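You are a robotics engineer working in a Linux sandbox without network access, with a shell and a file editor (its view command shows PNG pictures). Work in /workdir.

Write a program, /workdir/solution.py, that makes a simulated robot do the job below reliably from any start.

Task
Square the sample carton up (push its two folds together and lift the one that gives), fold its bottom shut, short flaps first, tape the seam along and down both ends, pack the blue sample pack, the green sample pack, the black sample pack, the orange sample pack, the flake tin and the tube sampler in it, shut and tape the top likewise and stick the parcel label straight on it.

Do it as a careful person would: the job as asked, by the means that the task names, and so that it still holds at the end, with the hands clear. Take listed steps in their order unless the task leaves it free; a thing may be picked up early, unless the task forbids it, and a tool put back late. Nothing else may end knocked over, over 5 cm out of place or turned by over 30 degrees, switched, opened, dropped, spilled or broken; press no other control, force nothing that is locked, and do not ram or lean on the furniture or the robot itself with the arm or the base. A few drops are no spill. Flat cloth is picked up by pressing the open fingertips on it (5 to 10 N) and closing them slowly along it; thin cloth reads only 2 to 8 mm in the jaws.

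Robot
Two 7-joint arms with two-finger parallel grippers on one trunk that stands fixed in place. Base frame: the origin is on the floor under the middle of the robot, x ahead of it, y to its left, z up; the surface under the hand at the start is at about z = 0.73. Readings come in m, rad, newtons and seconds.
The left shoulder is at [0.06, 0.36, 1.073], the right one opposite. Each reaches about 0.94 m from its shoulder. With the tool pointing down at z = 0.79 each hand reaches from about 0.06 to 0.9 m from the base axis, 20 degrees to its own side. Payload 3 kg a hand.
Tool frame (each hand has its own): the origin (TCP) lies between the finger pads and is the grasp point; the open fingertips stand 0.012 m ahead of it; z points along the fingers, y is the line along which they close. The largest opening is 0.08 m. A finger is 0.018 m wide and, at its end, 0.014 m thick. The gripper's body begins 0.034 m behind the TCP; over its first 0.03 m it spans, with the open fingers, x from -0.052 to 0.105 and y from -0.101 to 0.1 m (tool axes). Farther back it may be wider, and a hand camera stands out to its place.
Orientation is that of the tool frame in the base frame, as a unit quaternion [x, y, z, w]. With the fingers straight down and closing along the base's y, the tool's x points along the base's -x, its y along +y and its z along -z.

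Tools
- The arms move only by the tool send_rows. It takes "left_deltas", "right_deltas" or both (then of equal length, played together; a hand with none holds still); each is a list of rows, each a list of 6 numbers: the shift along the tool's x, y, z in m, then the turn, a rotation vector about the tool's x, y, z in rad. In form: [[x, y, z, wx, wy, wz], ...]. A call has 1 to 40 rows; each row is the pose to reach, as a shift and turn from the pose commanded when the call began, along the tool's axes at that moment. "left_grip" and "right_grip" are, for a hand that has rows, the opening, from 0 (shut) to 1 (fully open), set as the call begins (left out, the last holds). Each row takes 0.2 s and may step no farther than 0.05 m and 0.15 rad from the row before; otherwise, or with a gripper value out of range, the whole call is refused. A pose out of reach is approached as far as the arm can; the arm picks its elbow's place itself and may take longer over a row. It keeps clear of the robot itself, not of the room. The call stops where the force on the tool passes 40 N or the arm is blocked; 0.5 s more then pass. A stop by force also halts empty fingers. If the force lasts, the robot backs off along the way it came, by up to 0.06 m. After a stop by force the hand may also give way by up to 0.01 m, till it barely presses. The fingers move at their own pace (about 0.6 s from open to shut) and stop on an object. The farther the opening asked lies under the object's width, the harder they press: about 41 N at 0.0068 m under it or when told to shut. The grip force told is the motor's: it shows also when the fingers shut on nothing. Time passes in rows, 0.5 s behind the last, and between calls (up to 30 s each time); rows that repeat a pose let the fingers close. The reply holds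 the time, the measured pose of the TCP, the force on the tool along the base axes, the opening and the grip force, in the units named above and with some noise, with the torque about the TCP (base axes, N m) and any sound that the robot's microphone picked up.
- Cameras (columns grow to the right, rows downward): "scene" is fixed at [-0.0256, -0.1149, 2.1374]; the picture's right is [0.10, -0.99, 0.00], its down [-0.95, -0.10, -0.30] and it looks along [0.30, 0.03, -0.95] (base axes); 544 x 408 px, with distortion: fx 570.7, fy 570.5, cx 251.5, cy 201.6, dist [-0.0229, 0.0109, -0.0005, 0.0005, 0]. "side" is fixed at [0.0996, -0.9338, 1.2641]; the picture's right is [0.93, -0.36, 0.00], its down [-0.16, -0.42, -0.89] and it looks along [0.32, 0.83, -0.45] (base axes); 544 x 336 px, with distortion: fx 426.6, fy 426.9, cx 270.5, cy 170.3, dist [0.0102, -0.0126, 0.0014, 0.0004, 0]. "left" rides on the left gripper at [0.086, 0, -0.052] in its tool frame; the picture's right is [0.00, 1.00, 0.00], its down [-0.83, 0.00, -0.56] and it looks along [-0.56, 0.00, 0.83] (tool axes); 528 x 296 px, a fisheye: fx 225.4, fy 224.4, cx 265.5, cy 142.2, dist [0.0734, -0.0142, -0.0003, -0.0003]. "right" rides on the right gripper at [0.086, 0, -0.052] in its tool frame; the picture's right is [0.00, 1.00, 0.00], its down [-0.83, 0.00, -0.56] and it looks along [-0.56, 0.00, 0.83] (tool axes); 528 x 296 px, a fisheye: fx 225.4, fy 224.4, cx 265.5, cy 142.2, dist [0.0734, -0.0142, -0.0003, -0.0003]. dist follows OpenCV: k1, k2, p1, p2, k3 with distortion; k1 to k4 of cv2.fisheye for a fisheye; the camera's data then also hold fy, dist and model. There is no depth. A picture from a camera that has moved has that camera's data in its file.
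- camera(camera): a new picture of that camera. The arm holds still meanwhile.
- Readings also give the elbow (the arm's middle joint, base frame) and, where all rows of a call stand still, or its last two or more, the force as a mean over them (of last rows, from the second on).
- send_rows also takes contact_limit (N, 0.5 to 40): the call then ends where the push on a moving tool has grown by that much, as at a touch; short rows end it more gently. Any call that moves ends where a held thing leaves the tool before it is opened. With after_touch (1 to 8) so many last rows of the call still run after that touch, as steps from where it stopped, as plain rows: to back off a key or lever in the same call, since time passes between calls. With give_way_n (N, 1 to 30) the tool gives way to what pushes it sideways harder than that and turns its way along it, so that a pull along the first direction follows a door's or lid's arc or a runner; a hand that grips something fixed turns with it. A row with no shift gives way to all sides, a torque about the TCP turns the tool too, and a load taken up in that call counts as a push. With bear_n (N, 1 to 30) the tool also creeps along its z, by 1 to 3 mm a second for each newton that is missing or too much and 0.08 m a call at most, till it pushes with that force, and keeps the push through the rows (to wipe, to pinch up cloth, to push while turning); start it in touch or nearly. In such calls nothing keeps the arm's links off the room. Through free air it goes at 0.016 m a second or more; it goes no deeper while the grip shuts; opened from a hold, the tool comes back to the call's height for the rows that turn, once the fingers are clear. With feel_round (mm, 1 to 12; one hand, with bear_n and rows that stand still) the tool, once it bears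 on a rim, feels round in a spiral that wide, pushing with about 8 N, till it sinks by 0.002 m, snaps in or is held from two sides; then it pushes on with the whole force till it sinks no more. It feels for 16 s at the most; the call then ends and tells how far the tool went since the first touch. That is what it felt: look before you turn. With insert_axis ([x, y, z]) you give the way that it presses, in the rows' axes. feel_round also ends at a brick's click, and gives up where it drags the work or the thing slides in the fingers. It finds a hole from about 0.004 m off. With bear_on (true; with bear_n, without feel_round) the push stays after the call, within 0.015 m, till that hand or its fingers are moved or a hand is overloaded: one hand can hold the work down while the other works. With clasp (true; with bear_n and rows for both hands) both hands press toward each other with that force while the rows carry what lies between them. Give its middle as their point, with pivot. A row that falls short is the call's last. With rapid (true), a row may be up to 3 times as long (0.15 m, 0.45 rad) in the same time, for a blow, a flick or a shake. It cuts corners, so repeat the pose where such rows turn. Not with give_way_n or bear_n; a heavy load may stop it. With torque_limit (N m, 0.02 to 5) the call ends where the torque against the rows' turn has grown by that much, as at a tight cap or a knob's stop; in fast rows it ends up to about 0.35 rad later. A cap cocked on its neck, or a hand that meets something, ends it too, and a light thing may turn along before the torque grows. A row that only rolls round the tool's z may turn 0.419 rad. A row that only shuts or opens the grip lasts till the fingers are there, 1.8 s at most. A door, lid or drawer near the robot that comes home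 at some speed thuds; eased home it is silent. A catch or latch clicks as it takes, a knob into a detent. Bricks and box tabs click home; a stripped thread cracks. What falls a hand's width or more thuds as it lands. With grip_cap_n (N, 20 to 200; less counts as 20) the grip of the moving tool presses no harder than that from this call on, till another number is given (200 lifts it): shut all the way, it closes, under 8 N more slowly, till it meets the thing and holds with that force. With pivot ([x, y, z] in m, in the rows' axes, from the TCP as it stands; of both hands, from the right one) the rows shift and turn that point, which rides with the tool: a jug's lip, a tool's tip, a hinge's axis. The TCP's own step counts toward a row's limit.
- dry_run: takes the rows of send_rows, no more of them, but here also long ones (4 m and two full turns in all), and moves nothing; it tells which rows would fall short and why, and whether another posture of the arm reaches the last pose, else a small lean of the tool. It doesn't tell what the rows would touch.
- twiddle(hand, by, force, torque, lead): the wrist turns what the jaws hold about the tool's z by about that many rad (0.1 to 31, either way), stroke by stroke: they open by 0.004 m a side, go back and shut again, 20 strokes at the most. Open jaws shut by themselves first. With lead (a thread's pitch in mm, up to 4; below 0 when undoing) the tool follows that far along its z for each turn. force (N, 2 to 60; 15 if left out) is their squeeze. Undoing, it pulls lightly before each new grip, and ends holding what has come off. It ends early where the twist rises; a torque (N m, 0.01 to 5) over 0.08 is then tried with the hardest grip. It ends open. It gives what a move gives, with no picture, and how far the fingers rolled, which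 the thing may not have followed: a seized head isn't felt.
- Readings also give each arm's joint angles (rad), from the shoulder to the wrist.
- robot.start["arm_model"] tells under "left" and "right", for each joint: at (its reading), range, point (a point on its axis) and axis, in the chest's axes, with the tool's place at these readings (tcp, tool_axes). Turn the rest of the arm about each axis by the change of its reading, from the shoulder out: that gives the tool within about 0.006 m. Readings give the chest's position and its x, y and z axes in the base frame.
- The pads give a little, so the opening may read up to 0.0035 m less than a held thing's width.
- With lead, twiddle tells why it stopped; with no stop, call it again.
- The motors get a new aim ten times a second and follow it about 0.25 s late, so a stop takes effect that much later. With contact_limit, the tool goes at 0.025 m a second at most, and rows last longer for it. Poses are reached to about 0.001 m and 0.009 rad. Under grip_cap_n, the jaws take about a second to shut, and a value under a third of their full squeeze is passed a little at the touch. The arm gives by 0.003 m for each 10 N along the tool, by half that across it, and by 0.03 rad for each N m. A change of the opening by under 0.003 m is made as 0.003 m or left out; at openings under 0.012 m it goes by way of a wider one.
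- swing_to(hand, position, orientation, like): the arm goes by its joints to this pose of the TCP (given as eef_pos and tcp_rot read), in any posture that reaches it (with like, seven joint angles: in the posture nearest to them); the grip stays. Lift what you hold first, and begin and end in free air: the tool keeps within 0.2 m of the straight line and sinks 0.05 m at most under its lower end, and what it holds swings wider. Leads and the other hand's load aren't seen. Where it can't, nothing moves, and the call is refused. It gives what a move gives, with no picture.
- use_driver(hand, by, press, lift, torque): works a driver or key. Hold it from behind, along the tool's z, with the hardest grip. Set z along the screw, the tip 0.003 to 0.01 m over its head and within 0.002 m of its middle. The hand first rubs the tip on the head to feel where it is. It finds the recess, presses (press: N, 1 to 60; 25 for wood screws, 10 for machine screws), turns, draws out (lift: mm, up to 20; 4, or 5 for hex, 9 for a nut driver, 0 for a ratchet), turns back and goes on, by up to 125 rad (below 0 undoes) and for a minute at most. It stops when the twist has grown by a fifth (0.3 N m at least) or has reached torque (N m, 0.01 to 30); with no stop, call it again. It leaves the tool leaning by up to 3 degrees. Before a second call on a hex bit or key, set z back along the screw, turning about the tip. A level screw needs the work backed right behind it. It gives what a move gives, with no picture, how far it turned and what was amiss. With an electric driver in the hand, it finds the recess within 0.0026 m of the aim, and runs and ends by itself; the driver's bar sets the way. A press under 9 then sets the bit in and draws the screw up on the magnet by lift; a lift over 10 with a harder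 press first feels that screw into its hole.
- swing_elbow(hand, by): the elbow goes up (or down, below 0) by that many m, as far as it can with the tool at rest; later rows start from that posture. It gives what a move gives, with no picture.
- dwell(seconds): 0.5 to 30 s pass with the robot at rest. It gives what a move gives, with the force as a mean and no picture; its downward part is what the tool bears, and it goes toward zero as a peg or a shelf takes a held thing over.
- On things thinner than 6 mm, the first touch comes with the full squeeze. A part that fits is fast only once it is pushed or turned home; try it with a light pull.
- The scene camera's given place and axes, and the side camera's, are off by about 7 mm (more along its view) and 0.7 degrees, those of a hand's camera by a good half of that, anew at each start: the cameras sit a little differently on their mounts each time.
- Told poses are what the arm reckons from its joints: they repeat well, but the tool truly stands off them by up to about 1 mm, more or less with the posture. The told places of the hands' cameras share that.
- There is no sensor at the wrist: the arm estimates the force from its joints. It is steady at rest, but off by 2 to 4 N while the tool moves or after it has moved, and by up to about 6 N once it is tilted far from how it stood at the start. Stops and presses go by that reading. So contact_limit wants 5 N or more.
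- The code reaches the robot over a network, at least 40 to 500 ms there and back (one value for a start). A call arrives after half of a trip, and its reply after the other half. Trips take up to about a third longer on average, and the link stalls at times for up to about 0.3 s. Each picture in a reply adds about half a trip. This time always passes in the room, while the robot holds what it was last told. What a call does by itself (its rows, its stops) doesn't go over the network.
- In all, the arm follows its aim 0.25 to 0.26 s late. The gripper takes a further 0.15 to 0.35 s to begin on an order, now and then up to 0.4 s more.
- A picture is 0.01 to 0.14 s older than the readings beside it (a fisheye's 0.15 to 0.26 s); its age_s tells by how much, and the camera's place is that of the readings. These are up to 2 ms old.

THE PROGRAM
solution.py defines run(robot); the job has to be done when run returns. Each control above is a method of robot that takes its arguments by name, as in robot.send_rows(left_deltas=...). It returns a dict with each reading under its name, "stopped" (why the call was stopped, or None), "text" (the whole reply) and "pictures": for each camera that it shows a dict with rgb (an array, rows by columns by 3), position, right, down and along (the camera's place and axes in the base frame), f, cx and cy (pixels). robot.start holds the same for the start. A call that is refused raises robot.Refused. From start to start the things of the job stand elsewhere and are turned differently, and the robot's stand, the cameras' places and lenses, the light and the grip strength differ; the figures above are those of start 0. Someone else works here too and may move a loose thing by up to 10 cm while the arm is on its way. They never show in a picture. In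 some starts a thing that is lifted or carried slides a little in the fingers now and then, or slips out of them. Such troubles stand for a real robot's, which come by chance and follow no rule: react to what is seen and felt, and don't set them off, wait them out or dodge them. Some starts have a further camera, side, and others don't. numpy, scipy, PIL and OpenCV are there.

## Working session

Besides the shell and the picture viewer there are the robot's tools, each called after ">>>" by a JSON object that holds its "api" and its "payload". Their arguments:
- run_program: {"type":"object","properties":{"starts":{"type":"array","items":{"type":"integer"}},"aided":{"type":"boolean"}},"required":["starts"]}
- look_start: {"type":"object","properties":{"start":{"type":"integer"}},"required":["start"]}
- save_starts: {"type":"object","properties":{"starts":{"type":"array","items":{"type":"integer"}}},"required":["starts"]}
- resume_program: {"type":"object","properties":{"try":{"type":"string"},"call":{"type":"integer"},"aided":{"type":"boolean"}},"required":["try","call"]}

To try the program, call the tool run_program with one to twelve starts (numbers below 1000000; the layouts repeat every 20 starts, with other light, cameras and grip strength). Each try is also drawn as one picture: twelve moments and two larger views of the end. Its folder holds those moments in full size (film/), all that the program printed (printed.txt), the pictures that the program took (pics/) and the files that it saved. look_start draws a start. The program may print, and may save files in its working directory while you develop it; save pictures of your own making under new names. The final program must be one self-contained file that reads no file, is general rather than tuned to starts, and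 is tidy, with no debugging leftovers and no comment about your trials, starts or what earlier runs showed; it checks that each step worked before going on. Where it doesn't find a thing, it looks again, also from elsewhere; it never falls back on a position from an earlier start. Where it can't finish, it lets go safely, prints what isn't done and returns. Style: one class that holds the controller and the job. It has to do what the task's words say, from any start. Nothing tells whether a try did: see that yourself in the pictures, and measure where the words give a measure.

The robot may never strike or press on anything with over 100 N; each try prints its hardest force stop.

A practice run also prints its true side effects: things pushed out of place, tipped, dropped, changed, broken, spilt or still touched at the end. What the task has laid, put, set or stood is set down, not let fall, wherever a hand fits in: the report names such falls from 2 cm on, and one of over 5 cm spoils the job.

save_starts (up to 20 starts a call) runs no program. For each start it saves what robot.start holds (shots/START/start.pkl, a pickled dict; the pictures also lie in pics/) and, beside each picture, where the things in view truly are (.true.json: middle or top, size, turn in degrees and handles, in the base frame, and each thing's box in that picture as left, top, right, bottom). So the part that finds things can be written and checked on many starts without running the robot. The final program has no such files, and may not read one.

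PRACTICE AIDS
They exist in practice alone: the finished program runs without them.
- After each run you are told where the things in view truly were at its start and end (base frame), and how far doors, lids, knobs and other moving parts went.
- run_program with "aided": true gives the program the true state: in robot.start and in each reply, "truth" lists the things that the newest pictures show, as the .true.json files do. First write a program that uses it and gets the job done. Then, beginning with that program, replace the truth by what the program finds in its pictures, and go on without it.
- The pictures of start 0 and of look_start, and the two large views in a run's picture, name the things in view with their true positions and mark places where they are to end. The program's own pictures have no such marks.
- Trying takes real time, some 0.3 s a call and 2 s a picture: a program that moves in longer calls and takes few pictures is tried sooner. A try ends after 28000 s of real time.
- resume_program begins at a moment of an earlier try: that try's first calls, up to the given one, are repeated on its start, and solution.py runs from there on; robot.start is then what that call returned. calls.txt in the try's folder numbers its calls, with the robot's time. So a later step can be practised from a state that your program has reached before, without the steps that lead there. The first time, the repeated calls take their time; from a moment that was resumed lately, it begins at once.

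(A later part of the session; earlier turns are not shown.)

```bash
cd /workdir; cat src/p0_head.py src/p0b_ways.py src/p1_move.py
```

```text
"""Set up, pack, tape and label the sample carton with two arms and their hand cameras."""
import re
from contextlib import suppress
from functools import partial
from itertools import pairwise, product
from operator import itemgetter

import cv2
import numpy as np
from scipy.spatial.transform import Rotation

X, Y, Z = np.eye(3)
HANDS = ('left', 'right')
OUTWARD = {'left': Y, 'right': -Y}
OTHER = {'left': 'right', 'right': 'left'}
SHOULDERS = {hand: (0.06, 0, 1.073) + OUTWARD[hand] * 0.36 for hand in HANDS}
SHOULDER_GIRTH = 0.135

# Sizes of the things of the job, in metres.
TABLE = 0.73
CLEAR = 1.08
LENGTH, WIDTH, WALL, FLAP, CARD = 0.23, 0.16, 0.101, 0.08, 0.0033
BOARD = (0.33, 0.22, 0.011)
FEEDER = 0.075
LABEL = (0.114, 0.076)
PACK = (0.103, 0.056, 0.023)

# The tape gun as it lies, from the middle of its handle (x forward, y toward its roll), and that point's height.
DISC, ROLLER, GRIP = np.array([[0.1305, 0.026, 0], [0.234, -0.033, 0], [0.062, 0, -0.002]])
GUN_LEVEL = 0.759
SEAT = (GRIP, np.diag([-1.0, 1, -1]))

# Ways to shift the gun a little, the least first, where the hand does not fit over its handle.
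GUN_SHIFTS = 0.01 * np.array(sorted(((x, y, 0) for x in range(5) for y in range(-2, 5) if np.hypot(x, y) <= 4), key=np.linalg.norm))

# Ways to shift one of the goods, the least first, where the fingers do not fit in beside it.
GOODS_SHIFTS = 0.006 * np.array(sorted(product(range(-8, 9), range(-8, 9), [0]), key=np.linalg.norm))

# Ways to shift the standing carton as it is turned round, the least first.
CARTON_SHIFTS = 0.025 * np.array(sorted(product(range(-3, 4), range(-3, 4), [0]), key=np.linalg.norm))

# Heights over the table: the rim of the carton standing on its flaps and on its bottom, and where it is clasped.
HIGH_RIM, LOW_RIM, CLASP = 0.1815, 0.104, 0.121
BITE = 0.012

# What is known of the carton: x, y, its turn and its corner's angle; once it stands, also its upper flaps' angles and its rim's height.
CORNER, LONG, SHORT, RIM = 3, slice(4, 8, 2), slice(5, 8, 2), 8

# Ways to slide the flat carton, the shortest first; where the fingers go at its folds, and its outline.
SLIDES = sorted(product(np.r_[-0.05:0.02:0.005, 0.02:0.09:0.02], np.arange(-6, 7) * 0.015, range(-30, 31, 10)),
                key=lambda slide: np.linalg.norm(np.multiply(slide, (1, 1, 0.002))))
FINGER_ROOM = np.r_[np.linspace((-0.137, -0.045, 0), (-0.137, 0.045, 0), 9), np.linspace((0.298, -0.016, 0), (0.298, 0.016, 0), 4)]
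FLAT_ROOM = np.array([*FINGER_ROOM, *product(np.linspace(-0.112, 0.262, 20), np.linspace(-0.13, 0.13, 9), [0])])

# Round the standing carton: its walls, and the tips of its spread flaps.
FOOTPRINT = np.array([*product(np.linspace(-0.118, 0.118, 9), np.linspace(-0.083, 0.083, 7), [0])])
WINGS = np.array([*product((-0.115, 0.115), (-0.15, 0.15), [0]), *product((-0.185, 0.185), (-0.08, 0.08), [0])])

# Ways to lean on the carton: the turn from the seam, the lean and the camera's side.
FAR_END_HOLDS = [(180, 12, 1), (180, 12, -1), (180, 0, 1), (180, 0, -1), (180, 25, -1)]
NEAR_END_HOLDS = list(product((90, 45), (25,), (1, -1)))
FOLDS = list(product((1, -1), (1, -1), HANDS))
ENDS = {'far end', 'near end'}
LEGS = ENDS | {'seam', 'cut'}
LABEL_ROLLS, LABEL_ASIDE, LAYS = (0, 15, 30, 40), 0.04, list(product((1, -1), (-1, 1)))
PINCHES = list(product(HANDS[::-1], (0, 25, -25), (1, -1)))

# Colours as log(red / green), log(blue / green) and log(green), taken from those of the table top.
CARD_HUE, WHITE_HUE = (0.32, -0.19), (0.16, 0.06)
PAINTS = {'table': (0, 0, -0.1), 'card': (0.35, -0.17, 0), 'white': (0.18, 0.09, 0.55), 'blue': (-0.13, 0.56, -0.3),
          'green': (-0.36, -0.1, 0), 'black': (0.18, 0.14, -0.75), 'orange': (0.75, -0.55, 0), 'wine': (0.88, 0.14, -0.5)}

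# The goods: name, size, the paint that marks each besides white, the least share of its top in this paint, and how far it is squeezed.
GOODS = (*((f'{paint} sample pack', PACK, paint, 0.25, 0.0035) for paint in ('blue', 'green', 'black', 'orange')),
         ('flake tin', (0.08, 0.056, 0.024), 'white', 0.7, 0.0035), ('tube sampler', (0.106, 0.045, 0.033), 'wine', 0.12, 0.002))

# Tool frame: the fingertips' lead over the TCP, the wrist's distance behind it, the hand camera's place and line of sight.
TIP, WRIST = 0.012, 0.207
EYE, SIGHT = np.array([0.086, 0.0, -0.052]), np.array([-0.56, 0.0, 0.828])

# Balls that fill the held gun and the hand (place in the tool frame, radius) and the forearm (back from the wrist, inward, radius).
HAND_BALLS = np.array([[-0.08, 0.026, 0, 0.06], [-0.175, -0.02, 0, 0.04], [0.1, 0, 0, 0.02]]
                      + [[0, y, -0.057, 0.023] for y in np.linspace(-0.08, 0.08, 7)]
                      + [[0, y, -0.085, 0.028] for y in np.linspace(-0.072, 0.072, 5)]
                      + [[-0.033, 0, -0.066, 0.022], [0.092, 0, -0.069, 0.022], [0, 0, -0.14, 0.048], [0, 0, -0.19, 0.05],
                         [0, 0, -0.24, 0.052]])
ARM_BALLS = np.array([[0, 0, 0.062], [0, 0.075, 0.052], [0.07, 0.085, 0.05], [0.13, 0.06, 0.055], [0.2, 0.02, 0.085],
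                      [0.28, 0, 0.085]])
LADEN = np.r_[HAND_BALLS[:, 3], ARM_BALLS[:, 2], 0.07, 0.095]
BARE = np.r_[-1, -1, -1, LADEN[3:]]
BOWS = np.array([0 * Z, Z, -X, X, Y, -Y, Z - X, Z + X, -1.5 * X]) * 0.15
SEEDS = np.array([[0, 0.2, 0, 2.2, twist, 1, roll] for twist in (-1.5, 0, 1.5) for roll in (-2.6, -0.8, 1)])


def vec(*values):
    return np.array(values, float)


def unit(v):
    return v / np.linalg.norm(v, axis=-1, keepdims=True)


def heading(degrees):
    return vec(np.cos(np.radians(degrees)), np.sin(np.radians(degrees)), 0)


def wrap(angle, period=360):
    return (angle + period / 2) % period - period / 2


def spin(axis, degrees):
    return Rotation.from_rotvec(unit(axis) * np.radians(degrees)).as_matrix()


def rotvec(matrix):
    return Rotation.from_matrix(matrix).as_rotvec()


def frame(z, x):
    """Axes with the given z, and x as near to the given one as can be."""
    z = unit(z)
    x = unit(x - z * (x @ z))
    return np.column_stack([x, np.cross(z, x), z])


def lean(toward, degrees, camera):
    """A tool that points down, its wrist leaning to one side, its camera on the given side."""
    angle = np.radians(degrees)
    return frame(-Z * np.cos(angle) - toward * np.sin(angle), camera)


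def at_tips(point, axes):
    return point - axes[:, 2] * TIP, axes


def shifted(pose, shift):
    return pose[0] + shift, pose[1]


def carried(pose, pivot, turn, shift):
    """A pose that is turned about a point and then shifted."""
    return pivot + shift + turn @ (pose[0] - pivot), turn @ pose[1]


def raised(hand, pose, *heights):
    """Poses so much higher, and so much farther out that the wrist keeps its distance from the shoulder."""
    way = []
    for height in heights:
        wrist = pose[0] + Z * height - pose[1][:, 2] * WRIST - SHOULDERS[hand]
        lack = np.sqrt(max(0.325 ** 2 - wrist[2] ** 2, 0)) - np.hypot(*wrist[:2])
        way.append(shifted(pose, Z * height + unit(wrist * (1, 1, 0)) * np.clip(lack, 0, max(height, 0) / 2)))
    return way


def filled(plan, step, turn):
    """A plan with so many poses put in between that no hand steps or turns by more than given."""
    rows = {hand: [] for hand in plan}
    for starts, ends in pairwise(zip(*plan.values())):
        legs = [(end[0] - start[0], rotvec(end[1] @ start[1].T)) for start, end in zip(starts, ends)]
        count = 1 + int(max(max(np.linalg.norm(shift) / step, np.linalg.norm(twist) / turn) for shift, twist in legs))
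        for hand, start, (shift, twist) in zip(plan, starts, legs):
            rows[hand] += [carried(start, start[0], Rotation.from_rotvec(twist * part).as_matrix(), shift * part)
                           for part in np.arange(1, count + 1) / count]
    return rows


def portion(plan, first, last=None):
    return {hand: way[first:last] for hand, way in plan.items()}


def joined(*plans):
    return {hand: [pose for plan in plans for pose in plan[hand]] for hand in plans[0]}


def viewpoint(target, azimuth, tilt, distance):
    """A hand whose camera looks at the target from one side; at a tilt of -34 it looks straight down."""
    axes = lean(heading(azimuth), tilt, heading(azimuth))
    return target - axes @ (SIGHT * distance + EYE), axes


def axes_at(place, height):
    """The point at a height over a place (x, y, turn), and the directions along and across it."""
    return vec(*place[:2], TABLE + height), heading(place[2]), heading(place[2] + 90)


def placed(points, place):
    """Points round a thing that lies at a place, just so high over the table that they meet what stands on it."""
    return vec(*place[:2], TABLE + 0.024) + points @ spin(Z, -place[2])


def block(middle, axes, size):
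    """A box as five rows: its middle, its three axes and its half sizes."""
    return np.array([middle, *axes, np.asarray(size) / 2])


def level_block(x, y, yaw, foot, size):
    along = heading(yaw)
    return block(vec(x, y, foot + size[2] / 2), (along, np.cross(Z, along), Z), size)


def carton_blocks(middle, along, across, up, corner, upper, lower):
    """The walls and flaps of the carton. Flap angles go round from the long side at -across."""
    slant = along * np.cos(np.radians(corner)) + across * np.sin(np.radians(corner))
    square = across * np.cos(np.radians(corner)) - along * np.sin(np.radians(corner))
    sides = ((along, -across, -slant * WIDTH, LENGTH), (slant, -square, along * LENGTH, WIDTH),
             (along, across, slant * WIDTH, LENGTH), (slant, square, -along * LENGTH, WIDTH))
    blocks = []
    for (run, out, offset, length), *angles in zip(sides, upper, lower):
        centre = middle + offset / 2
        blocks.append(block(centre + out * CARD / 2, (run, out, up), (length + CARD, CARD, WALL)))
        hinge = WALL / 2 - (CARD if length == WIDTH else 0)
        for end, angle in zip((up, -up), np.radians(angles)):
            reach = end * np.cos(angle) - out * np.sin(angle)
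            face = out * np.cos(angle) + end * np.sin(angle)
            blocks.append(block(centre + end * hinge + reach * FLAP / 2 + face * CARD / 2,
                                (run, face, reach), (length - CARD, CARD, FLAP)))
    return np.array(blocks)


def carton_shape(x, y, yaw, corner, *standing):
    """The carton lying on its long wall, whose middle is at x, y, or standing there."""
    along, across, angle = heading(yaw), heading(yaw + 90), np.radians(corner)
    if standing:
        *flaps, rim = standing
        return carton_blocks(vec(x, y, TABLE + rim - WALL / 2), along, across, Z, corner, flaps, [90 * (rim < WALL + FLAP / 2)] * 4)
    middle = vec(x, y, TABLE + CARD) + (along * np.cos(angle) + Z * np.sin(angle)) * WIDTH / 2
    return carton_blocks(middle, along, Z, across, corner, [0] * 4, [0] * 4)


def flat_blocks(foot, size):
    """The shape of a box of this size that lies at x, y with some turn."""
    return lambda x, y, yaw: level_block(x, y, yaw, foot, size)[None]


def gun_blocks(x, y, yaw):
    """The red parts of the tape gun as it lies: its handle, and the disc at x, y on its roll."""
    handle = vec(x, y, 0) - spin(Z, yaw) @ (DISC - (0.007, 0, 0))
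    return np.array([level_block(*handle[:2], yaw, GUN_LEVEL - 0.013, (0.1265, 0.0217, 0.026))]
                    + [level_block(x, y, turn, GUN_LEVEL + 0.021, (0.07, 0.0139, 0.002)) for turn in np.arange(8) * 22.5])


def leaflet_blocks(x, y, yaw, depth=0.002):
    """The leaflet, which leans back from its foot at x, y, and so much of the room behind it."""
    up = Z * np.cos(np.radians(27)) + heading(yaw) * np.sin(np.radians(27))
    back = np.cross(heading(yaw + 90), up)
    return block(vec(x, y, TABLE) + up * 0.1485 + back * depth / 2, (heading(yaw + 90), back, up), (0.42, depth, 0.297))[None]


def distances(points, blocks):
    """How far each point is from the nearest of the blocks."""
    beyond = np.abs(np.einsum('bij,...bj->...bi', blocks[:, 1:4], points[..., None, :] - blocks[:, 0])) - blocks[:, 4]
    return np.linalg.norm(np.maximum(beyond, 0), axis=-1).min(-1)


def meets(eye, rays, blocks):
    """Which of the rays from the eye meet any of the blocks."""
    start = np.einsum('bij,bj->bi', blocks[:, 1:4], eye - blocks[:, 0])
    step = np.einsum('bij,nj->nbi', blocks[:, 1:4], rays) + 1e-12
    one, other = (-blocks[:, 4] - start) / step, (blocks[:, 4] - start) / step
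    enter, leave = np.minimum(one, other).max(2), np.maximum(one, other).min(2)
    return ((enter < leave) & (leave > 0)).any(1)


def slid(lying, ahead, aside, turn):
    """The flat carton when its middle is shifted along its own axes, and it is turned about that."""
    shift = spin(Z, lying[2]) @ (WIDTH / 2 + ahead, aside, 0) - heading(lying[2] + turn) * WIDTH / 2
    return lying + (*shift[:2], turn, 0)


def drag_plan(lying, goal, turn):
    """Both hands come down on the flat carton, on a line that is turned so far from its length, and slide it to the goal."""
    def hands(place, *heights):
        top = vec(*place[:2], TABLE + 0.012) + heading(place[2]) * WIDTH / 2
        return astride(top, heading(place[2] + turn), [(0.1, height, 5) for height in heights])

    return joined(hands(lying, 0.1 + WIDTH * np.sin(np.radians(lying[CORNER])), 0.008), *(hands(place, 0.008) for place in np.linspace(lying, goal, 4)[1:]), hands(goal, 0.06))


def squaring_plan(lying, pusher, tilt):
    """One hand stands at the fold that stays. The other pushes the fold that gives, and lifts it on its arc.

    Both lean a little at first, to push on the layers of card that make the carton open. Later the steep wall
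    rolls on the body of the hand that stands, which rises with it and moves the carton on. In the last two poses
    that hand takes over on the upper wall, leaning away from the other arm.
    """
    root, along, across = axes_at(lying, 0)
    angles = np.array([lying[CORNER]] * 3 + [angle for angle in (10, 20, 30, 40, 50, 60, 70, 80, 86, 92) if angle > lying[CORNER] + 3])
    sine, cosine = np.sin(np.radians(angles)), np.cos(np.radians(angles))
    hinge = np.maximum(0.008, 0.052 + CARD * sine - 0.075 * cosine)
    stop, over = -LENGTH / 2 - 0.005 - hinge[0], np.r_[0.025, 0.002, 0 * angles[2:]]
    press = np.r_[0, 0, np.interp(angles[2:], (2, 10, 30, 65, 93), (0.01, 0.009, 0.002, 0.004, 0.003))]
    aheads = stop + hinge + LENGTH + WIDTH * cosine + 0.009 + CARD * sine - press + np.r_[0.0105, 0.0105, 0 * angles[2:]]
    heights = WIDTH * sine - np.interp(angles, (70, 92), (0, 0.003)) + over
    lifts, parts = np.maximum(0.075 * sine - 0.061, 0) + over + 0.001, np.interp(angles, (20, 45), (1, 0))
    pushing = [at_tips(root + along * ahead + Z * height, spin(across, -11 * part) @ lean(across, tilt * part, along))
               for ahead, height, part in zip(aheads, heights, parts)]
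    standing = [at_tips(root + along * (stop + push) + Z * lift, lean(-along, 5 * part, -along)) for push, lift, part in zip(press, lifts, parts)]
    apart = spin(along, 15 * round(along[0]) * OUTWARD[pusher][1])
    top = at_tips(root + along * (aheads[-1] - 0.125) + Z * (WIDTH + 2 * CARD + 0.003), apart @ lean(-along, 15, -along))
< truncated lines 300-627 >
...t's axis with that axis."""
        arm = self.arms[hand]
        turn, shift, points, lines = np.tile(np.eye(3), (len(postures), 1, 1)), np.zeros((len(postures), 3)), [], []
        for point, axis, angle in zip(arm['point'], arm['axis'], (postures - arm['at']).T[..., None, None]):
            cross = np.cross(np.eye(3), axis)
            points.append(turn @ point + shift)
            lines.append(turn @ axis)
            turn = turn @ (np.eye(3) + np.sin(angle) * cross + (1 - np.cos(angle)) * (cross @ cross))
            shift = points[-1] - turn @ point
        return turn @ arm['tcp'] + shift, turn @ arm['tool'], np.stack(points, 1), np.stack(lines, 1)

    def solve(self, hand, places, axes, postures, lift):
        """The postures that the given ones pass into at these poses, with the elbows lifted or not, and whether they reach them."""
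        low, high = self.arms[hand]['range'].T
        for remaining in range(30 if lift else 9, 0, -1):
            at, turned, points, lines = self.forward(hand, postures)
            miss = np.c_[places - at, 0.15 * np.cross(turned, axes, axis=1).sum(2)]
            if not lift and np.abs(miss).max() < 0.001:
                break
            slopes = np.concatenate([np.cross(lines, at[:, None] - points), 0.3 * lines], 2)
            ease = -0.3 * ((2 * postures - low - high) / (high - low)) ** 7
            ease[:, :3] += np.cross(lines[:, :3], points[:, 3:4] - points[:, :3])[..., 2]
            ease *= lift and remaining > 3
            for _ in range(2):
                rest = miss[..., None] - slopes.transpose(0, 2, 1) @ ease[..., None]
                change = ease + (slopes @ np.linalg.solve(slopes.transpose(0, 2, 1) @ slopes + 1e-4 * np.eye(6), rest))[..., 0]
                stuck = np.where(change > 0, postures >= high, postures <= low)
                slopes[stuck] = 0
                if not stuck.any():
                    break
            postures = np.clip(postures + change / np.maximum(np.abs(change).max(1, keepdims=True) / 0.4, 1), low, high)
        return postures, (np.linalg.norm(miss, axis=1) < 0.002) & ((turned * axes).sum((1, 2)) > 2.9)

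    def freedom(self, hand, postures):
        """How far from awkward the postures are: 0 at worst, 1 is plenty. Other joints make up for one at its end, but not for the elbow."""
        low, high = self.arms[hand]['range'].T
        _, _, upper_roll, elbow, _, wrist, _ = postures.T
        return np.minimum.reduce([np.clip(np.minimum(postures - low, high - postures).min(1) / 0.3, 0.3, 1), (high[3] - elbow) / 0.3,
                                  (elbow - 0.65) / 0.3, (wrist + 0.1) / 0.5, (2.2 - np.abs(upper_roll)) / 0.8])

    def balls(self, hand, postures):
        """Middles of the balls that fill the hand and the arm; the last is the elbow."""
        at, turned, points, lines = self.forward(hand, postures)
        forearm = lines[:, 4] * np.sign(((points[:, 4] - points[:, 3]) * lines[:, 4]).sum(1, keepdims=True))
        links = [points[:, 5] - forearm * back - lines[:, 5] * inward * OUTWARD[hand][1] for back, inward, _ in ARM_BALLS]
        links += [points[:, 2] * 0.6 + points[:, 1] * 0.4, points[:, 3]]
        return np.concatenate([at[:, None] + HAND_BALLS[:, :3] @ turned.transpose(0, 2, 1), np.stack(links, 1)], 1)

    def radii(self, hand, laden=False):
        return LADEN if hand == 'right' and (laden or self.held.get(hand) == 'gun') else BARE

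    def clearance(self, points):
        """How far each point is from the nearest of the things that stand around."""
        return distances(points, np.concatenate(list(self.things.values())))

    def rate(self, hand, ways, seeds, laden):
        """For each pose of each way of a hand, begun from the best of the seeds: the room left, the posture and the balls."""
        postures, rooms, tracks = [np.tile(seeds, (len(ways), 1))], [], []
        for poses in zip(*ways):
            places, axes = (np.repeat(part, len(seeds), 0) for part in zip(*poses))
            posture, reached = self.solve(hand, places, axes, postures[-1], seeds is SEEDS and not tracks)
            postures.append(posture)
            tracks.append(self.balls(hand, posture))
            gaps = self.clearance(tracks[-1])
            gaps[:, :3] = np.minimum(gaps[:, :3], np.linalg.norm((tracks[-1][:, :3] - SHOULDERS[hand])[..., :2], axis=2) - SHOULDER_GIRTH)
            gap = (gaps - self.radii(hand, laden)).min(1)
            rooms.append(np.minimum.reduce([np.where(reached, self.freedom(hand, posture), -2), gap / 0.03 + 0.3,
                                            (tracks[-1][:, -1, 2] - 1.05) / 0.1]))
        effort = np.abs(postures[1] - self.joints(hand)).sum(1)
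        best = (np.min(rooms, 0) - 0.01 * effort).reshape(len(ways), -1).argmax(1) + np.arange(len(ways)) * len(seeds)
        return [np.array(each)[:, best] for each in (rooms, postures[1:], tracks)]

    def rate_plans(self, plans, starts=None, alone=False, laden=False):
        """The room that each pose of each plan leaves to joints' ends, things and the other arm, and the postures.

        A plan is a way for one hand or both. It begins near the postures given by starts(hand), or else in the best ones.
        """
        rooms, postures = [], {}
        tracks = {hand: self.balls(hand, self.joints(hand)[None])[None] for hand in HANDS}
        for hand in plans[0]:
            seeds = starts(hand)[None] if starts else SEEDS
            room, postures[hand], tracks[hand] = self.rate(hand, [plan[hand] for plan in plans], seeds, laden)
            rooms.append(room)
        if not alone or len(postures) == 2:
            reach = self.radii('right', laden) + BARE[:, None]
            rooms.append([(np.linalg.norm(left[:, :, None] - right[:, None], axis=3) - reach).min((1, 2)) / 0.03 + 0.3
                          for left, right in zip(*np.broadcast_arrays(tracks['left'], tracks['right']))])
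        return np.min(rooms, 0), postures

    def least_rooms(self, plans, **options):
        """The least room that each plan leaves. An idle hand is taken to go aside, unless it holds something."""
        room = np.zeros(len(plans))
        for hands in {frozenset(plan) for plan in plans}:
            alike = [index for index, plan in enumerate(plans) if set(plan) == hands]
            room[alike] = self.rate_plans([plans[index] for index in alike], alone=hands >= set(self.held), **options)[0].min(0)
        return room

    def rank(self, build, variants, enough=0.8, least=-0.5, **options):
        """The few variants whose plans leave most room; of those that leave enough, the first ones."""
        variants = list(variants)
        room = np.full(len(variants), -2.0)
        for first in range(0, len(variants), 32):
            if room.max() < enough:
                room[first:first + 32] = self.least_rooms([build(*variant) for variant in variants[first:first + 32]], **options)
        if room.max(initial=-2) < least:
            raise RuntimeError('it is out of reach')
        order = np.argsort(0.1 * np.linspace(0, 1, len(room)) - np.minimum(room, enough))[:4]
        self.note('rank', variants[order[0]], room[order])
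        return [variants[index] for index in order if room[index] >= min(0.4, room[order[0]])]

    # ------------------------------------------------------------------ moving

    def move(self, plan, grip=None, step=0.045, turn=0.14, rest=0, **options):
        """Take one hand or both through their poses. Tells whether a touch ended it."""
        rows = filled({hand: [self.aim[hand], *way, *way[-1:] * rest] for hand, way in plan.items()}, step, turn)
        grips = grip if isinstance(grip, dict) else dict.fromkeys(plan, grip)
        options.update({hand + '_grip': float(width / 0.08) for hand, width in grips.items() if width is not None})
        while any(rows.values()):
            for hand, way in portion(rows, 0, 40).items():
                place, axes = self.aim[hand]
                options[hand + '_deltas'] = [np.r_[(p - place) @ axes, rotvec(axes.T @ a)].tolist() for p, a in way]
            reply = self.call('send_rows', **options)
            stopped, short = reply['stopped'] or '', re.search(r'out of reach.*?row (\d+)', reply['text'])
            done, missed = int(short[1]) if short else 40, 0
            for hand, way in portion(rows, 0, done).items():
                self.aim[hand] = self.pose(hand) if short or stopped or 'bear_n' in options else way[-1]
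                missed = max(missed, np.linalg.norm(self.aim[hand][0] - way[-1][0]))
            if 'contact_limit' in options and 'the force on the tool' in stopped:
                return True
            self.held = {hand: thing for hand, thing in self.held.items() if f'({hand} hand): the held thing left' not in reply['text']}
            if stopped or short and missed > 0.012:
                raise RuntimeError(stopped or 'a pose was out of reach')
            rows = portion(rows, done)
        return False

    def shift(self, hand, by, **options):
        return self.move({hand: [shifted(self.aim[hand], by)]}, **options)

    def squeeze(self, hand, width):
        self.move({hand: [self.aim[hand]]}, grip=width, rest=5)
        self.strength = max(self.strength, self.reading[hand + '_grip_force'])
        return self.opening(hand)

    def release(self, hand, width):
        self.held.pop(hand, None)
        self.squeeze(hand, width)

    def bear(self, hand, force, within=0.022):
        """Press down with this force, on what must lie so near, and go on doing so."""
        start, axes = self.aim[hand]
        self.move({hand: [(start, axes)]}, rest=11, bear_n=force, bear_on=True, insert_axis=(-axes[2]).tolist())
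        if np.linalg.norm(self.aim[hand][0] - start) > within:
            raise RuntimeError('the carton was not under the hand')

    def carry(self, plan, **options):
        """Go through a plan with the carton in the hands. After a trouble, take it back to where the plan began."""
        try:
            self.move(portion(plan, 1), **options)
        except self.troubles:
            place, axes = self.aim['right' if 'right' in plan else 'left']
            apart = [np.linalg.norm(p - place) + 0.1 * np.linalg.norm(a - axes) for p, a in plan.get('right') or plan['left']]
            self.move({hand: way[max(np.argmin(apart) - 1, 0)::-1] for hand, way in plan.items()}, **options)
            raise

    def swing(self, plan):
        """One hand after the other goes by its joints into the best posture for a plan, over its start if it can, and then there."""
        for hand, best in self.rate_plans([plan], alone=True)[1].items():
            place, axes = plan[hand][0]
            ends = [vec(*place[:2], max(place[2], CLEAR - sunk)) + aside
                    for sunk in (-0.06, 0, 0.07, 0.14) for aside in (OUTWARD[hand] * 0.1, *BOWS / 2)]
            ways = [{hand: [(point, axes) for point in np.linspace(place, end, 7)]} for end in ends]
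            rooms, postures = self.rate_plans(ways, lambda _: best[0, 0])
            self.rise(hand)
            for pick in np.argsort(0.005 * np.arange(len(ends)) - np.minimum(rooms[1:].min(0), 0.3) - np.minimum(rooms[-1], 0.5))[:6]:
                with suppress(self.robot.Refused):
                    self.call('swing_to', hand=hand, position=ends[pick].tolist(), like=postures[hand][-1, pick].tolist(),
                              orientation=Rotation.from_matrix(axes).as_quat().tolist())
                    break
            else:
                raise RuntimeError('the arm found no way')
            self.aim[hand] = self.pose(hand)
            self.move({hand: plan[hand][:1]})

    def lift_elbows(self, hands):
        """Elbows drift aside as the arms move; the plans count on their being up."""
        for hand in hands:
            now, (place, axes) = self.joints(hand)[None], self.pose(hand)
            best = self.solve(hand, place[None], axes[None], now, True)[0]
            if abs(best - now)[0, 2] > 0.25:
                self.note('elbow', now, best)
                self.call('swing_elbow', hand=hand, by=0.004 + float(np.ptp(self.balls(hand, np.r_[now, best])[:, -1, 2])))
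                self.note('elbow', self.joints(hand))

    def glide(self, plan, grip=None, spare=0.1):
        """Go to where a plan begins, straight or in a bow, if the way there and the plan leave nearly the room that they can."""
        self.lift_elbows(plan)
        straight = filled({hand: [self.aim[hand], way[0]] for hand, way in plan.items()}, 0.04, 0.13)
        count = max(map(len, straight.values()))
        bends = np.sin(np.linspace(0, np.pi, count + 1))
        routes = [{hand: [shifted(pose, bow * bend) for pose, bend in zip([self.aim[hand], *way], bends)]
                   for hand, way in straight.items()} for bow in BOWS]
        rooms = self.rate_plans([joined(route, filled(plan, 0.2, 0.5)) for route in routes], self.joints)[0]
        there = rooms[1:count + 1].min(0)
        good = ((there >= np.clip(rooms[[0, count]].min(0), -0.5, 0.4) - spare)
                & (rooms[count:].min(0) >= min(0.4, self.rate_plans([plan], alone=True)[0].min()) - spare))
        if good.any():
            self.move(portion(routes[np.where(good, np.minimum(there, 0.4) - 0.01 * np.arange(len(BOWS)), -9).argmax()], 1), grip)
            self.lift_elbows(plan)
            self.aim.update({hand: self.pose(hand) for hand in plan})
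        return good.any()

    def rise(self, hand):
        height = CLEAR - self.aim[hand][0][2]
        way = raised(hand, self.aim[hand], *np.linspace(0, height, 4))
        if height > 0.02 and not self.glide({hand: way[-1:]}):
            self.move({hand: way})

    def park(self, hand):
        home = {hand: [(vec(0.42, 0, 1.1) + OUTWARD[hand] * 0.5, frame(-Z, -X))]}
        if np.linalg.norm(self.aim[hand][0] - home[hand][0][0]) > 0.02:
            self.rise(hand)
            if not self.glide(home):
                self.swing(home)

    def approach(self, plan, grip=None, others=()):
        """Bring the hands through free air to where a plan begins, or one of the others if that spares a swing. Gives that plan."""
        for hand in set(HANDS) - {*plan, *self.held}:
            self.park(hand)
        for spare, choice in product((0.1, 0.35) if set(plan) & set(self.held) else (0.1,), (plan, *others)):
            if set(choice) == set(plan) and self.glide(choice, grip, spare):
                return choice
        for hand in list(plan)[1:]:
            self.park(hand)
        self.swing(plan)
        self.move(portion(plan, 0, 1), grip)
        return plan

    def begin(self, build, variants, grip=None, **options):
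        """Bring the hands to the start of one of the best variants of a plan. Gives that plan."""
        best, *others = (build(*variant) for variant in self.rank(build, variants, **options))
        return self.approach(best, grip, others)
```

```bash
cd /workdir; sed -n 258,263p src/p0_head.py; cat src/p0b_ways.py
```

```text
    step = np.einsum('bij,nj->nbi', blocks[:, 1:4], rays) + 1e-12
    one, other = (-blocks[:, 4] - start) / step, (blocks[:, 4] - start) / step
    enter, leave = np.minimum(one, other).max(2), np.maximum(one, other).min(2)
    return ((enter < leave) & (leave > 0)).any(1)


def slid(lying, ahead, aside, turn):
    """The flat carton when its middle is shifted along its own axes, and it is turned about that."""
    shift = spin(Z, lying[2]) @ (WIDTH / 2 + ahead, aside, 0) - heading(lying[2] + turn) * WIDTH / 2
    return lying + (*shift[:2], turn, 0)


def drag_plan(lying, goal, turn):
    """Both hands come down on the flat carton, on a line that is turned so far from its length, and slide it to the goal."""
    def hands(place, *heights):
        top = vec(*place[:2], TABLE + 0.012) + heading(place[2]) * WIDTH / 2
        return astride(top, heading(place[2] + turn), [(0.1, height, 5) for height in heights])

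    return joined(hands(lying, 0.1 + WIDTH * np.sin(np.radians(lying[CORNER])), 0.008), *(hands(place, 0.008) for place in np.linspace(lying, goal, 4)[1:]), hands(goal, 0.06))


def squaring_plan(lying, pusher, tilt):
    """One hand stands at the fold that stays. The other pushes the fold that gives, and lifts it on its arc.

    Both lean a little at first, to push on the layers of card that make the carton open. Later the steep wall
    rolls on the body of the hand that stands, which rises with it and moves the carton on. In the last two poses
    that hand takes over on the upper wall, leaning away from the other arm.
    """
    root, along, across = axes_at(lying, 0)
    angles = np.array([lying[CORNER]] * 3 + [angle for angle in (10, 20, 30, 40, 50, 60, 70, 80, 86, 92) if angle > lying[CORNER] + 3])
    sine, cosine = np.sin(np.radians(angles)), np.cos(np.radians(angles))
    hinge = np.maximum(0.008, 0.052 + CARD * sine - 0.075 * cosine)
    stop, over = -LENGTH / 2 - 0.005 - hinge[0], np.r_[0.025, 0.002, 0 * angles[2:]]
    press = np.r_[0, 0, np.interp(angles[2:], (2, 10, 30, 65, 93), (0.01, 0.009, 0.002, 0.004, 0.003))]
    aheads = stop + hinge + LENGTH + WIDTH * cosine + 0.009 + CARD * sine - press + np.r_[0.0105, 0.0105, 0 * angles[2:]]
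    heights = WIDTH * sine - np.interp(angles, (70, 92), (0, 0.003)) + over
    lifts, parts = np.maximum(0.075 * sine - 0.061, 0) + over + 0.001, np.interp(angles, (20, 45), (1, 0))
    pushing = [at_tips(root + along * ahead + Z * height, spin(across, -11 * part) @ lean(across, tilt * part, along))
               for ahead, height, part in zip(aheads, heights, parts)]
    standing = [at_tips(root + along * (stop + push) + Z * lift, lean(-along, 5 * part, -along)) for push, lift, part in zip(press, lifts, parts)]
    apart = spin(along, 15 * round(along[0]) * OUTWARD[pusher][1])
    top = at_tips(root + along * (aheads[-1] - 0.125) + Z * (WIDTH + 2 * CARD + 0.003), apart @ lean(-along, 15, -along))
    ways = pushing + [shifted(pushing[-1], Z * -0.047), shifted(pushing[-1], Z * 0.09 + along * 0.06)], standing + [top, shifted(top, -along * 0.09 - Z * 0.045)]
    return {hand: raised(hand, way[0], 0.095) + way for hand, way in zip((pusher, OTHER[pusher]), ways)}


def beside(rim, out, points, aside=0):
    """A hand at one side of the carton: its tips' distance from the middle, their height over the rim, its lean."""
    return [at_tips(rim + out * reach + Z * height, spin(out, aside) @ lean(out, tilt, out)) for reach, height, tilt in points]


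def astride(rim, out, points, apart=0):
    """Both hands at facing sides. Where one is behind the other, they lean apart by up to so many degrees."""
    return {hand: beside(rim, out * side, points, -apart * out[0]) for hand, side in zip(HANDS, (1, -1))}


def spreading(half):
    """Points that bend a flap outward from within, and the one to leave by."""
    steps = ((-0.025, 0.11), (-0.025, 0.062), (0.01, 0.055), (0.035, 0.04), (0.05, 0.02), (0.055, 0), (0.05, -0.01))
    return [(half + reach, height, 20) for reach, height in steps], [(half + 0.05, 0.13, 20)]


def closing(half, outside, tilt):
    """Points that push a flap upright from outside and then fold it flat."""
    points = [(half + outside, 0.12, 5)] + [(half + reach, np.interp(reach, (0.035, 0.06, 0.088), (0.062, 0.05, 0.03)), 5)
                                            for reach in np.minimum(outside, (0.088, 0.06, 0.035))]
    for angle, radius in ((0, 0.061), (15, 0.06), (30, 0.06), (45, 0.053), (60, 0.045), (75, 0.045), (94, 0.045)):
        sine, cosine = np.sin(np.radians(angle)), np.cos(np.radians(angle))
        points.append((half - radius * sine + 0.013 * cosine, 0.004 + radius * cosine + 0.006 * sine, np.clip(angle, 5, tilt)))
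    return points


# Works of both hands astride the carton: at which flaps, their opening, their points and the points to leave by.
SPREAD_LONG, SPREAD_SHORT = (LONG, 0.048, *spreading(WIDTH / 2)), (SHORT, 0.048, *spreading(LENGTH / 2))
FOLD_SHORT = (SHORT, 0.048, closing(LENGTH / 2, 0.028, 15) + [(0.074, -0.034, 15)], [(0.08, 0.02, 15), (0.15, 0.13, 10)])
FOLD_LONG = (LONG, 0, closing(WIDTH / 2, 0.088, 30), [(0.05, 0.05, 30), (0.1, 0.14, 30)])

# The works by which the carton is slid: they press on its long flaps, where these are spread or else on top.
OPEN_HOLDS = [(LONG, 0.048, [(0.13, height, 10) for height in (0.1, 0.05, -0.01)], [(0.13, 0.1, 10)])]
TOP_HOLDS = [(SHORT, 0.072, [(0.085, height, 15) for height in (0.12, 0.065, 0.009, 0.006, 0.004, 0.002)], [(0.085, 0.1, 15)]),
             (LONG, 0.08, [(0.09, 0.12, 20), (0.068, 0.055, 20), (0.054, 0.018, 20), *((0.051, height, 20) for height in (0.008, 0.005, 0.003))],
              [(0.06, 0.06, 20), (0.1, 0.13, 20)])]


def work_plan(rim, places, work, flip):
    """Both hands do a work on the carton at the first place, slide it through the others, and leave it."""
    flaps, opening, points, leave = work
    stages = [(places[0], points), *((place, points[-1:]) for place in places[1:]), (places[-1], leave)]
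    return joined(*(astride(vec(*place[:2], TABLE + rim), heading(place[2] + flip + 90 * (flaps is LONG)), points, 0 if opening else 10)
                    for place, points in stages))


def work_plans(rim, places, *works):
    return [work_plan(rim, places, work, flip) for work in works for flip in (0, 180)]


def slide_places(start, goal):
    return np.linspace(start[:3], (*goal[:2], start[2] + wrap(goal[2] - start[2], 180)), 5)


def long_flap_stages(rim, along, across, end, side, holder):
    """One hand, open, comes down on both short flaps while the other still keeps its own down by the hinge.

    That holder is tilted, to bear on the stack with the tin and spare the tube. The other hand then shuts the long
    flap that faces it, and the holder the one on its own side.
    Each stage is a hand, its way, its opening, the length of its steps and the force with which it then bears.
    """
    axes = spin(across, 8.5) @ lean(across * side, 15, across * side)
    along, across, helper = along * end, across * side, OTHER[holder]
    closers = [beside(rim, out, closing(WIDTH / 2, 0.088, 30)) for out in (across, -across)]
    hold = [at_tips(rim + along * ahead + across * 0.036 + Z * height, axes)
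            for ahead, height in ((0.03, 0.11), (0.014, 0.068), (0.01, 0.03), (0.002, -0.008))]
    return [(helper, beside(rim - across * 0.02, -along, [(0.085, 0.014, 35), (0.098, 0.009, 40), (0.098, 0.005, 40)]), 0.048, 0.006, 0),
            (holder, beside(rim, along, [(0.095, 0.06, 15), (0.11, 0.12, 0)]) + hold[:2], 0.08, 0.04, 0),
            (holder, hold[2:], 0.08, 0.008, 20),
            (helper, beside(rim, -along, [(0.13, 0.07, 40), (0.19, 0.12, 20)])
             + beside(rim, unit(-along - across), [(0.22, 0.12, 10)]) + closers[1][:2], 0.048, 0.04, 0),
            (helper, closers[1][2:], 0.048, 0.008, 18),
            (holder, [shifted(hold[-1], across * 0.04 + Z * 0.09)] + closers[0][:2], 0.048, 0.03, 0),
            (holder, closers[0][2:], 0.048, 0.008, 0)]


def short_flap_plan(rim, along, end, holder):
    return astride(rim, along * end * OUTWARD[holder][1], closing(LENGTH / 2, 0.088, 15) + [(0.074, -0.004, 15)])


def folding_plan(rim, along, across, end, side, holder):
    """The chief poses of both hands as they shut the top."""
    plan = {hand: way[:2] + way[5::3] for hand, way in short_flap_plan(rim, along, end, holder).items()}
    poses = {hand: way[-1] for hand, way in plan.items()}
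    for hand, way, _, step, _ in long_flap_stages(rim, along, across, end, side, holder):
        for poses[hand] in way[::-3][::-1] if step < 0.02 else way:
            plan = {each: plan[each] + [pose] for each, pose in poses.items()}
    return joined(plan, astride(rim, across * side * OUTWARD[holder][1], FOLD_LONG[3]))


def pressing(point, toward, tilt, camera):
    """A hand that comes down to press on a point, leaning to one side, with its camera on that side (1) or not (-1)."""
    return [at_tips(point + Z * height, lean(toward, tilt, toward * camera)) for height in (0.1, 0.008)]


def gun_grip(place, seat=SEAT):
    """The hand on the tape gun that lies with its disc at x, y and some turn."""
    turn = spin(Z, place[2])
    return vec(*place[:2], GUN_LEVEL) + turn @ (seat[0] - DISC), turn @ seat[1]


def gun_taking(place):
    """The hand comes down behind the gun's roll and moves up to it, where it bears the gun's weight best."""
    return [shifted(gun_grip(place), Z * height - heading(place[2]) * back) for height, back in ((0.042, 0.009), (0, 0.009), (0, 0))]


def gun_nip(place, pitch, height=0):
    """The fingertips on just the top of the gun's handle, the hand leaning forward."""
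    forward = heading(place[2])
    return at_tips(gun_grip(place)[0] - forward * 0.02 + Z * (0.007 + height), lean(forward, pitch, -forward))


def stroke(rim, along, points, seat=SEAT):
    """The right hand with the tape gun: the roller's place along the seam, its height over the rim, the gun's pitch."""
    way = []
    for ahead, height, pitch in points:
        gun = spin(np.cross(Z, along), pitch) @ np.column_stack([along, Z, np.cross(along, Z)])
        way.append((rim + along * ahead + Z * height + gun @ (seat[0] - ROLLER), gun @ seat[1]))
    return way


def rolling(*contacts):
    """Points of a stroke at which the roller presses on the carton. The wrist gives mostly across the gun."""
    points = []
    for ahead, height, normal, pitch, force in contacts:
        out, soft = heading(normal)[:2], heading(80 - pitch)[:2]
        points.append((*vec(ahead, height) + out * (0.0125 - 0.00025 * force) - soft * (soft @ out) * 0.00115 * force, pitch))
    return points


END = LENGTH / 2 + CARD
FAR_END = [(0.15, 0.1, 85), (0.152, -0.058, 90)] + rolling(
    (END, -0.058, 0, 90, 9), (END, -0.004, 0, 89, 9), (END - 0.001, 0, 30, 87, 8), (END - 0.003, 0.002, 60, 85, 10),
    (END - 0.005, CARD, 90, 82, 12), (0.085, CARD, 90, 77, 13))
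SEAM = rolling((0.02, CARD, 90, 57, 14), (-0.09, CARD, 90, 46, 13))
NEAR_EDGE = rolling((0.005 - END, CARD, 90, 44, 11), (0.003 - END, 0.002, 120, 43, 4)) + [(-0.134, 0.003, 43)]
CUT = rolling(*((-END, -0.056, 180, pitch, 8) for pitch in (38, 47, 50, 53, 56)))
GUN_AWAY = [(-0.15, -0.05, 48), (-0.155, 0.1, 55)]


def near_end(pitch):
    return [(-0.136, -0.008, pitch + 4)] + rolling((-END, -0.008, 180, pitch + 4, 10), (-END, -0.056, 180, pitch, 12.5))


def whole_stroke(rim, along, pitch):
    return {'right': stroke(rim, along, [*FAR_END[:2], FAR_END[-1], *near_end(pitch)[::2], CUT[2], *GUN_AWAY])}


def leaving(pose, away):
    """The left hand rises off the carton and goes aside."""
    return [shifted(pose, shift) for shift in (Z * 0.03, Z * 0.08 + away * 0.08, Z * 0.15 + Y * 0.2)]


def far_end_plan(rim, along, turn, tilt, camera):
    """The left hand comes down on the near end and leaves again, while the gun goes up the far end."""
    high, low = pressing(rim - along * 0.075, spin(Z, turn) @ along, tilt, camera)
    return {'left': [high, low, low, low, *leaving(low, np.cross(Z, along) - along * 0.7)[1:]],
            'right': stroke(rim, along, itemgetter(0, 1, 4, 7, 7, 7)(FAR_END))}


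def near_end_plan(rim, along, pitch, turn, tilt, camera):
    """The left hand comes down on the far end and leaves again, while the gun goes down the near end."""
    high, low = pressing(rim + along * 0.07 + np.cross(Z, along) * 0.035, spin(Z, turn) @ along, tilt, camera)
    return {'left': [high, low, low, low, *leaving(low, np.cross(Z, along))[1:]],
            'right': stroke(rim, along, [SEAM[-1], SEAM[-1], near_end(pitch)[-1], CUT[2], GUN_AWAY[1], GUN_AWAY[1]])}


def clasp_pose(point, out, up, tilt):
    """A hand whose open fingertips stand on the wall that faces out, leaning about their edge toward up."""
    axes = frame(-out * np.cos(np.radians(tilt)) - up * np.sin(np.radians(tilt)), -up)
    edge = 0.009 * np.sign(tilt)
    return point + up * edge - axes @ vec(-edge, 0, TIP), axes


def turn_over_plan(foot, out):
    """Both hands clasp the carton between its long walls, the left at out, and roll it over."""
    steps = [(0, CLASP + 0.1, 0.04), (0, CLASP, 0.025), (0, CLASP, 0.008), (0, CLASP, 0)]
    for angle in range(0, 181, 15):
        cosine, sine = np.cos(np.radians(angle)), np.sin(np.radians(angle))
        lowest = max(CLASP * cosine, (CLASP - WALL - FLAP) * cosine) + END * sine
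        steps.append((angle, max(lowest + 0.02, 0.19 * min(angle, 180 - angle, 60) / 60), 0))
    steps += [(180, WALL + FLAP + CARD - CLASP + lift, gap) for lift, gap in ((0, 0), (0, 0.025), (0.16, 0.04))]
    return {hand: [clasp_pose(foot + Z * height + out * (WIDTH / 2 + CARD + gap) * side, out * side, spin(out, angle) @ Z,
                              np.interp(angle, (30, 150), (10, -13)))
                   for angle, height, gap in steps] for hand, side in zip(HANDS, (1, -1))}


def stand_up_plan(lying, goal, hand, slant, camera, flip=0):
    """A hand pinches the lying carton by its upper bottom flap, tips it upright and sets it down at the goal."""
    run, foot = heading(lying[2]), vec(*goal[:2], TABLE)
    axis, corner = np.cross(Z, run), np.radians(lying[3])
    middle = vec(*lying[:2], TABLE + CARD) + (run * np.cos(corner) + Z * np.sin(corner)) * WIDTH / 2
    tip = 2 * middle - vec(*lying[:2], TABLE + CARD / 2) - axis * (WALL / 2 + FLAP)
    pinch = (tip + axis * 0.013, frame(spin(Z, slant) @ axis, run * camera))
    yaw = wrap(goal[2] - lying[2] + flip)
    way = [shifted(pinch, -axis * 0.035 + Z * 0.1), shifted(pinch, -axis * 0.035), pinch]
    for tipped, height, part in ((0, 0.11, 0), (30, 0.17, 0), (60, 0.19, 0.2), (90, 0.18, 0.5), (90, 0.16, 1), (90, 0.1315, 1)):
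        place = middle + (foot - middle) * part
        way.append(carried(pinch, middle, spin(Z, yaw * part) @ spin(run, -tipped), vec(*place[:2], TABLE + height) - middle))
    return {hand: way}


def gripping(point, camera):
    """A hand over one of the goods, its camera raised so far that it clears the carton's wall later."""
    return at_tips(point, lean(-camera, 20, camera))


def packing_way(place, index, side):
    """A hand lowers one of the goods on its stack, leaning so that it clears that end of the carton.

    The two stacks grow by turns. Over the second the hand leans less, to clear the first.
    """
    (_, width, height), second, (foot, along, across) = GOODS[index][1], index % 2, axes_at(place, 0)
    out, camera, level = along * (1 - 2 * second), across * side, 2 * CARD + PACK[2] * (index // 2)
    tilt = spin(np.cross(out, Z), 20 if second else 24)
    edge = foot + camera * 0.004 + out * ((0.039 if second else 0.045) - width / 2) + Z * (level + 0.002)
    pose = carried(gripping(edge + out * width / 2 + Z * (height - BITE), camera), edge, tilt, 0)
    return [shifted(pose, -out * aside + Z * lift) for aside, lift in ((0.018, 0.22 - level), (0.012, 0.06), (0.005, 0.02), (0, 0))]


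def label_pinch(place, roll):
    """The right hand slips a finger under the label's free end and lifts that end; shut, it then peels the label off."""
    forward = heading(place[2])
    end = vec(*place[:2], TABLE + FEEDER) - forward * LABEL[0] / 2
    axes = lean(-forward, 35, np.cross(Z, forward)) @ spin(Y, roll)
    steps = ((0, -0.05, 0.08), (0.002, 0, 0.0265), (0.0224, 0, -0.0025), (0.027, 0, 0.018), (0.028, 0, 0.04), (0.03, 0, 0.07), (0.06, 0, 0.17))
    return {'right': [at_tips(end + spin(Z, place[2]) @ step, axes) for step in steps]}


def label_arc(place, roll, end, side):
    """The right hand sets the hanging label's far end down on the carton, beside the seam, and swings the rest about it."""
    top, along, across = axes_at(place, LOW_RIM + CARD)
    spot, along = top + across * side * LABEL_ASIDE, along * end
    axes = lean(-along, 20, np.cross(Z, along)) @ spin(Y, roll)
    end = spot + along * LABEL[0] / 2 + (Z * 0.94 - along * 0.34) * 0.02
    steps = ((76, 0.1), (76, 0.02), (76, -0.002), (62, -0.001), (48, -0.001), (34, -0.001), (20, -0.001), (8, -0.001), (0, -0.002))
    return {'right': [at_tips(end + spin(np.cross(Z, along), angle) @ along * -0.076 + Z * lift, axes) for angle, lift in steps]}


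# Stages of the job at a place of the carton: each is a list of plans, of which one has to be within reach.

def work_stages(rim, works, place):
    for work in works:
        yield work_plans(rim, [place], work)


def bottom_stages(lying, pinches, place):
    yield from work_stages(HIGH_RIM, (FOLD_SHORT, SPREAD_LONG, FOLD_LONG), place)
    yield [stand_up_plan(lying, place, *pinch) for pinch in pinches]


def taping_stages(height, pitch, place):
    rim, along, _ = axes_at(place, height)
    yield [whole_stroke(rim, along, pitch)]
    yield [far_end_plan(rim, along, *hold) for hold in FAR_END_HOLDS]
    yield [near_end_plan(rim, along, pitch, *hold) for hold in NEAR_END_HOLDS]


def turning_stages(place):
    foot, _, across = axes_at(place, 0)
    yield [{hand: way[:2] + way[4:-3:2] + way[-3:] for hand, way in turn_over_plan(foot, across * np.sign(across[1])).items()}]
    yield work_plans(LOW_RIM, [place], SPREAD_LONG)


def packing_stages(place):
    for index in (0, 1):
        yield [{'left': packing_way(place, index, side)} for side in (1, -1)]


def top_stages(place):
    yield [folding_plan(*axes_at(place, LOW_RIM), *fold) for fold in FOLDS]


def label_stages(roll, place):
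    yield [label_arc(place, roll, *lay) for lay in LAYS]
```

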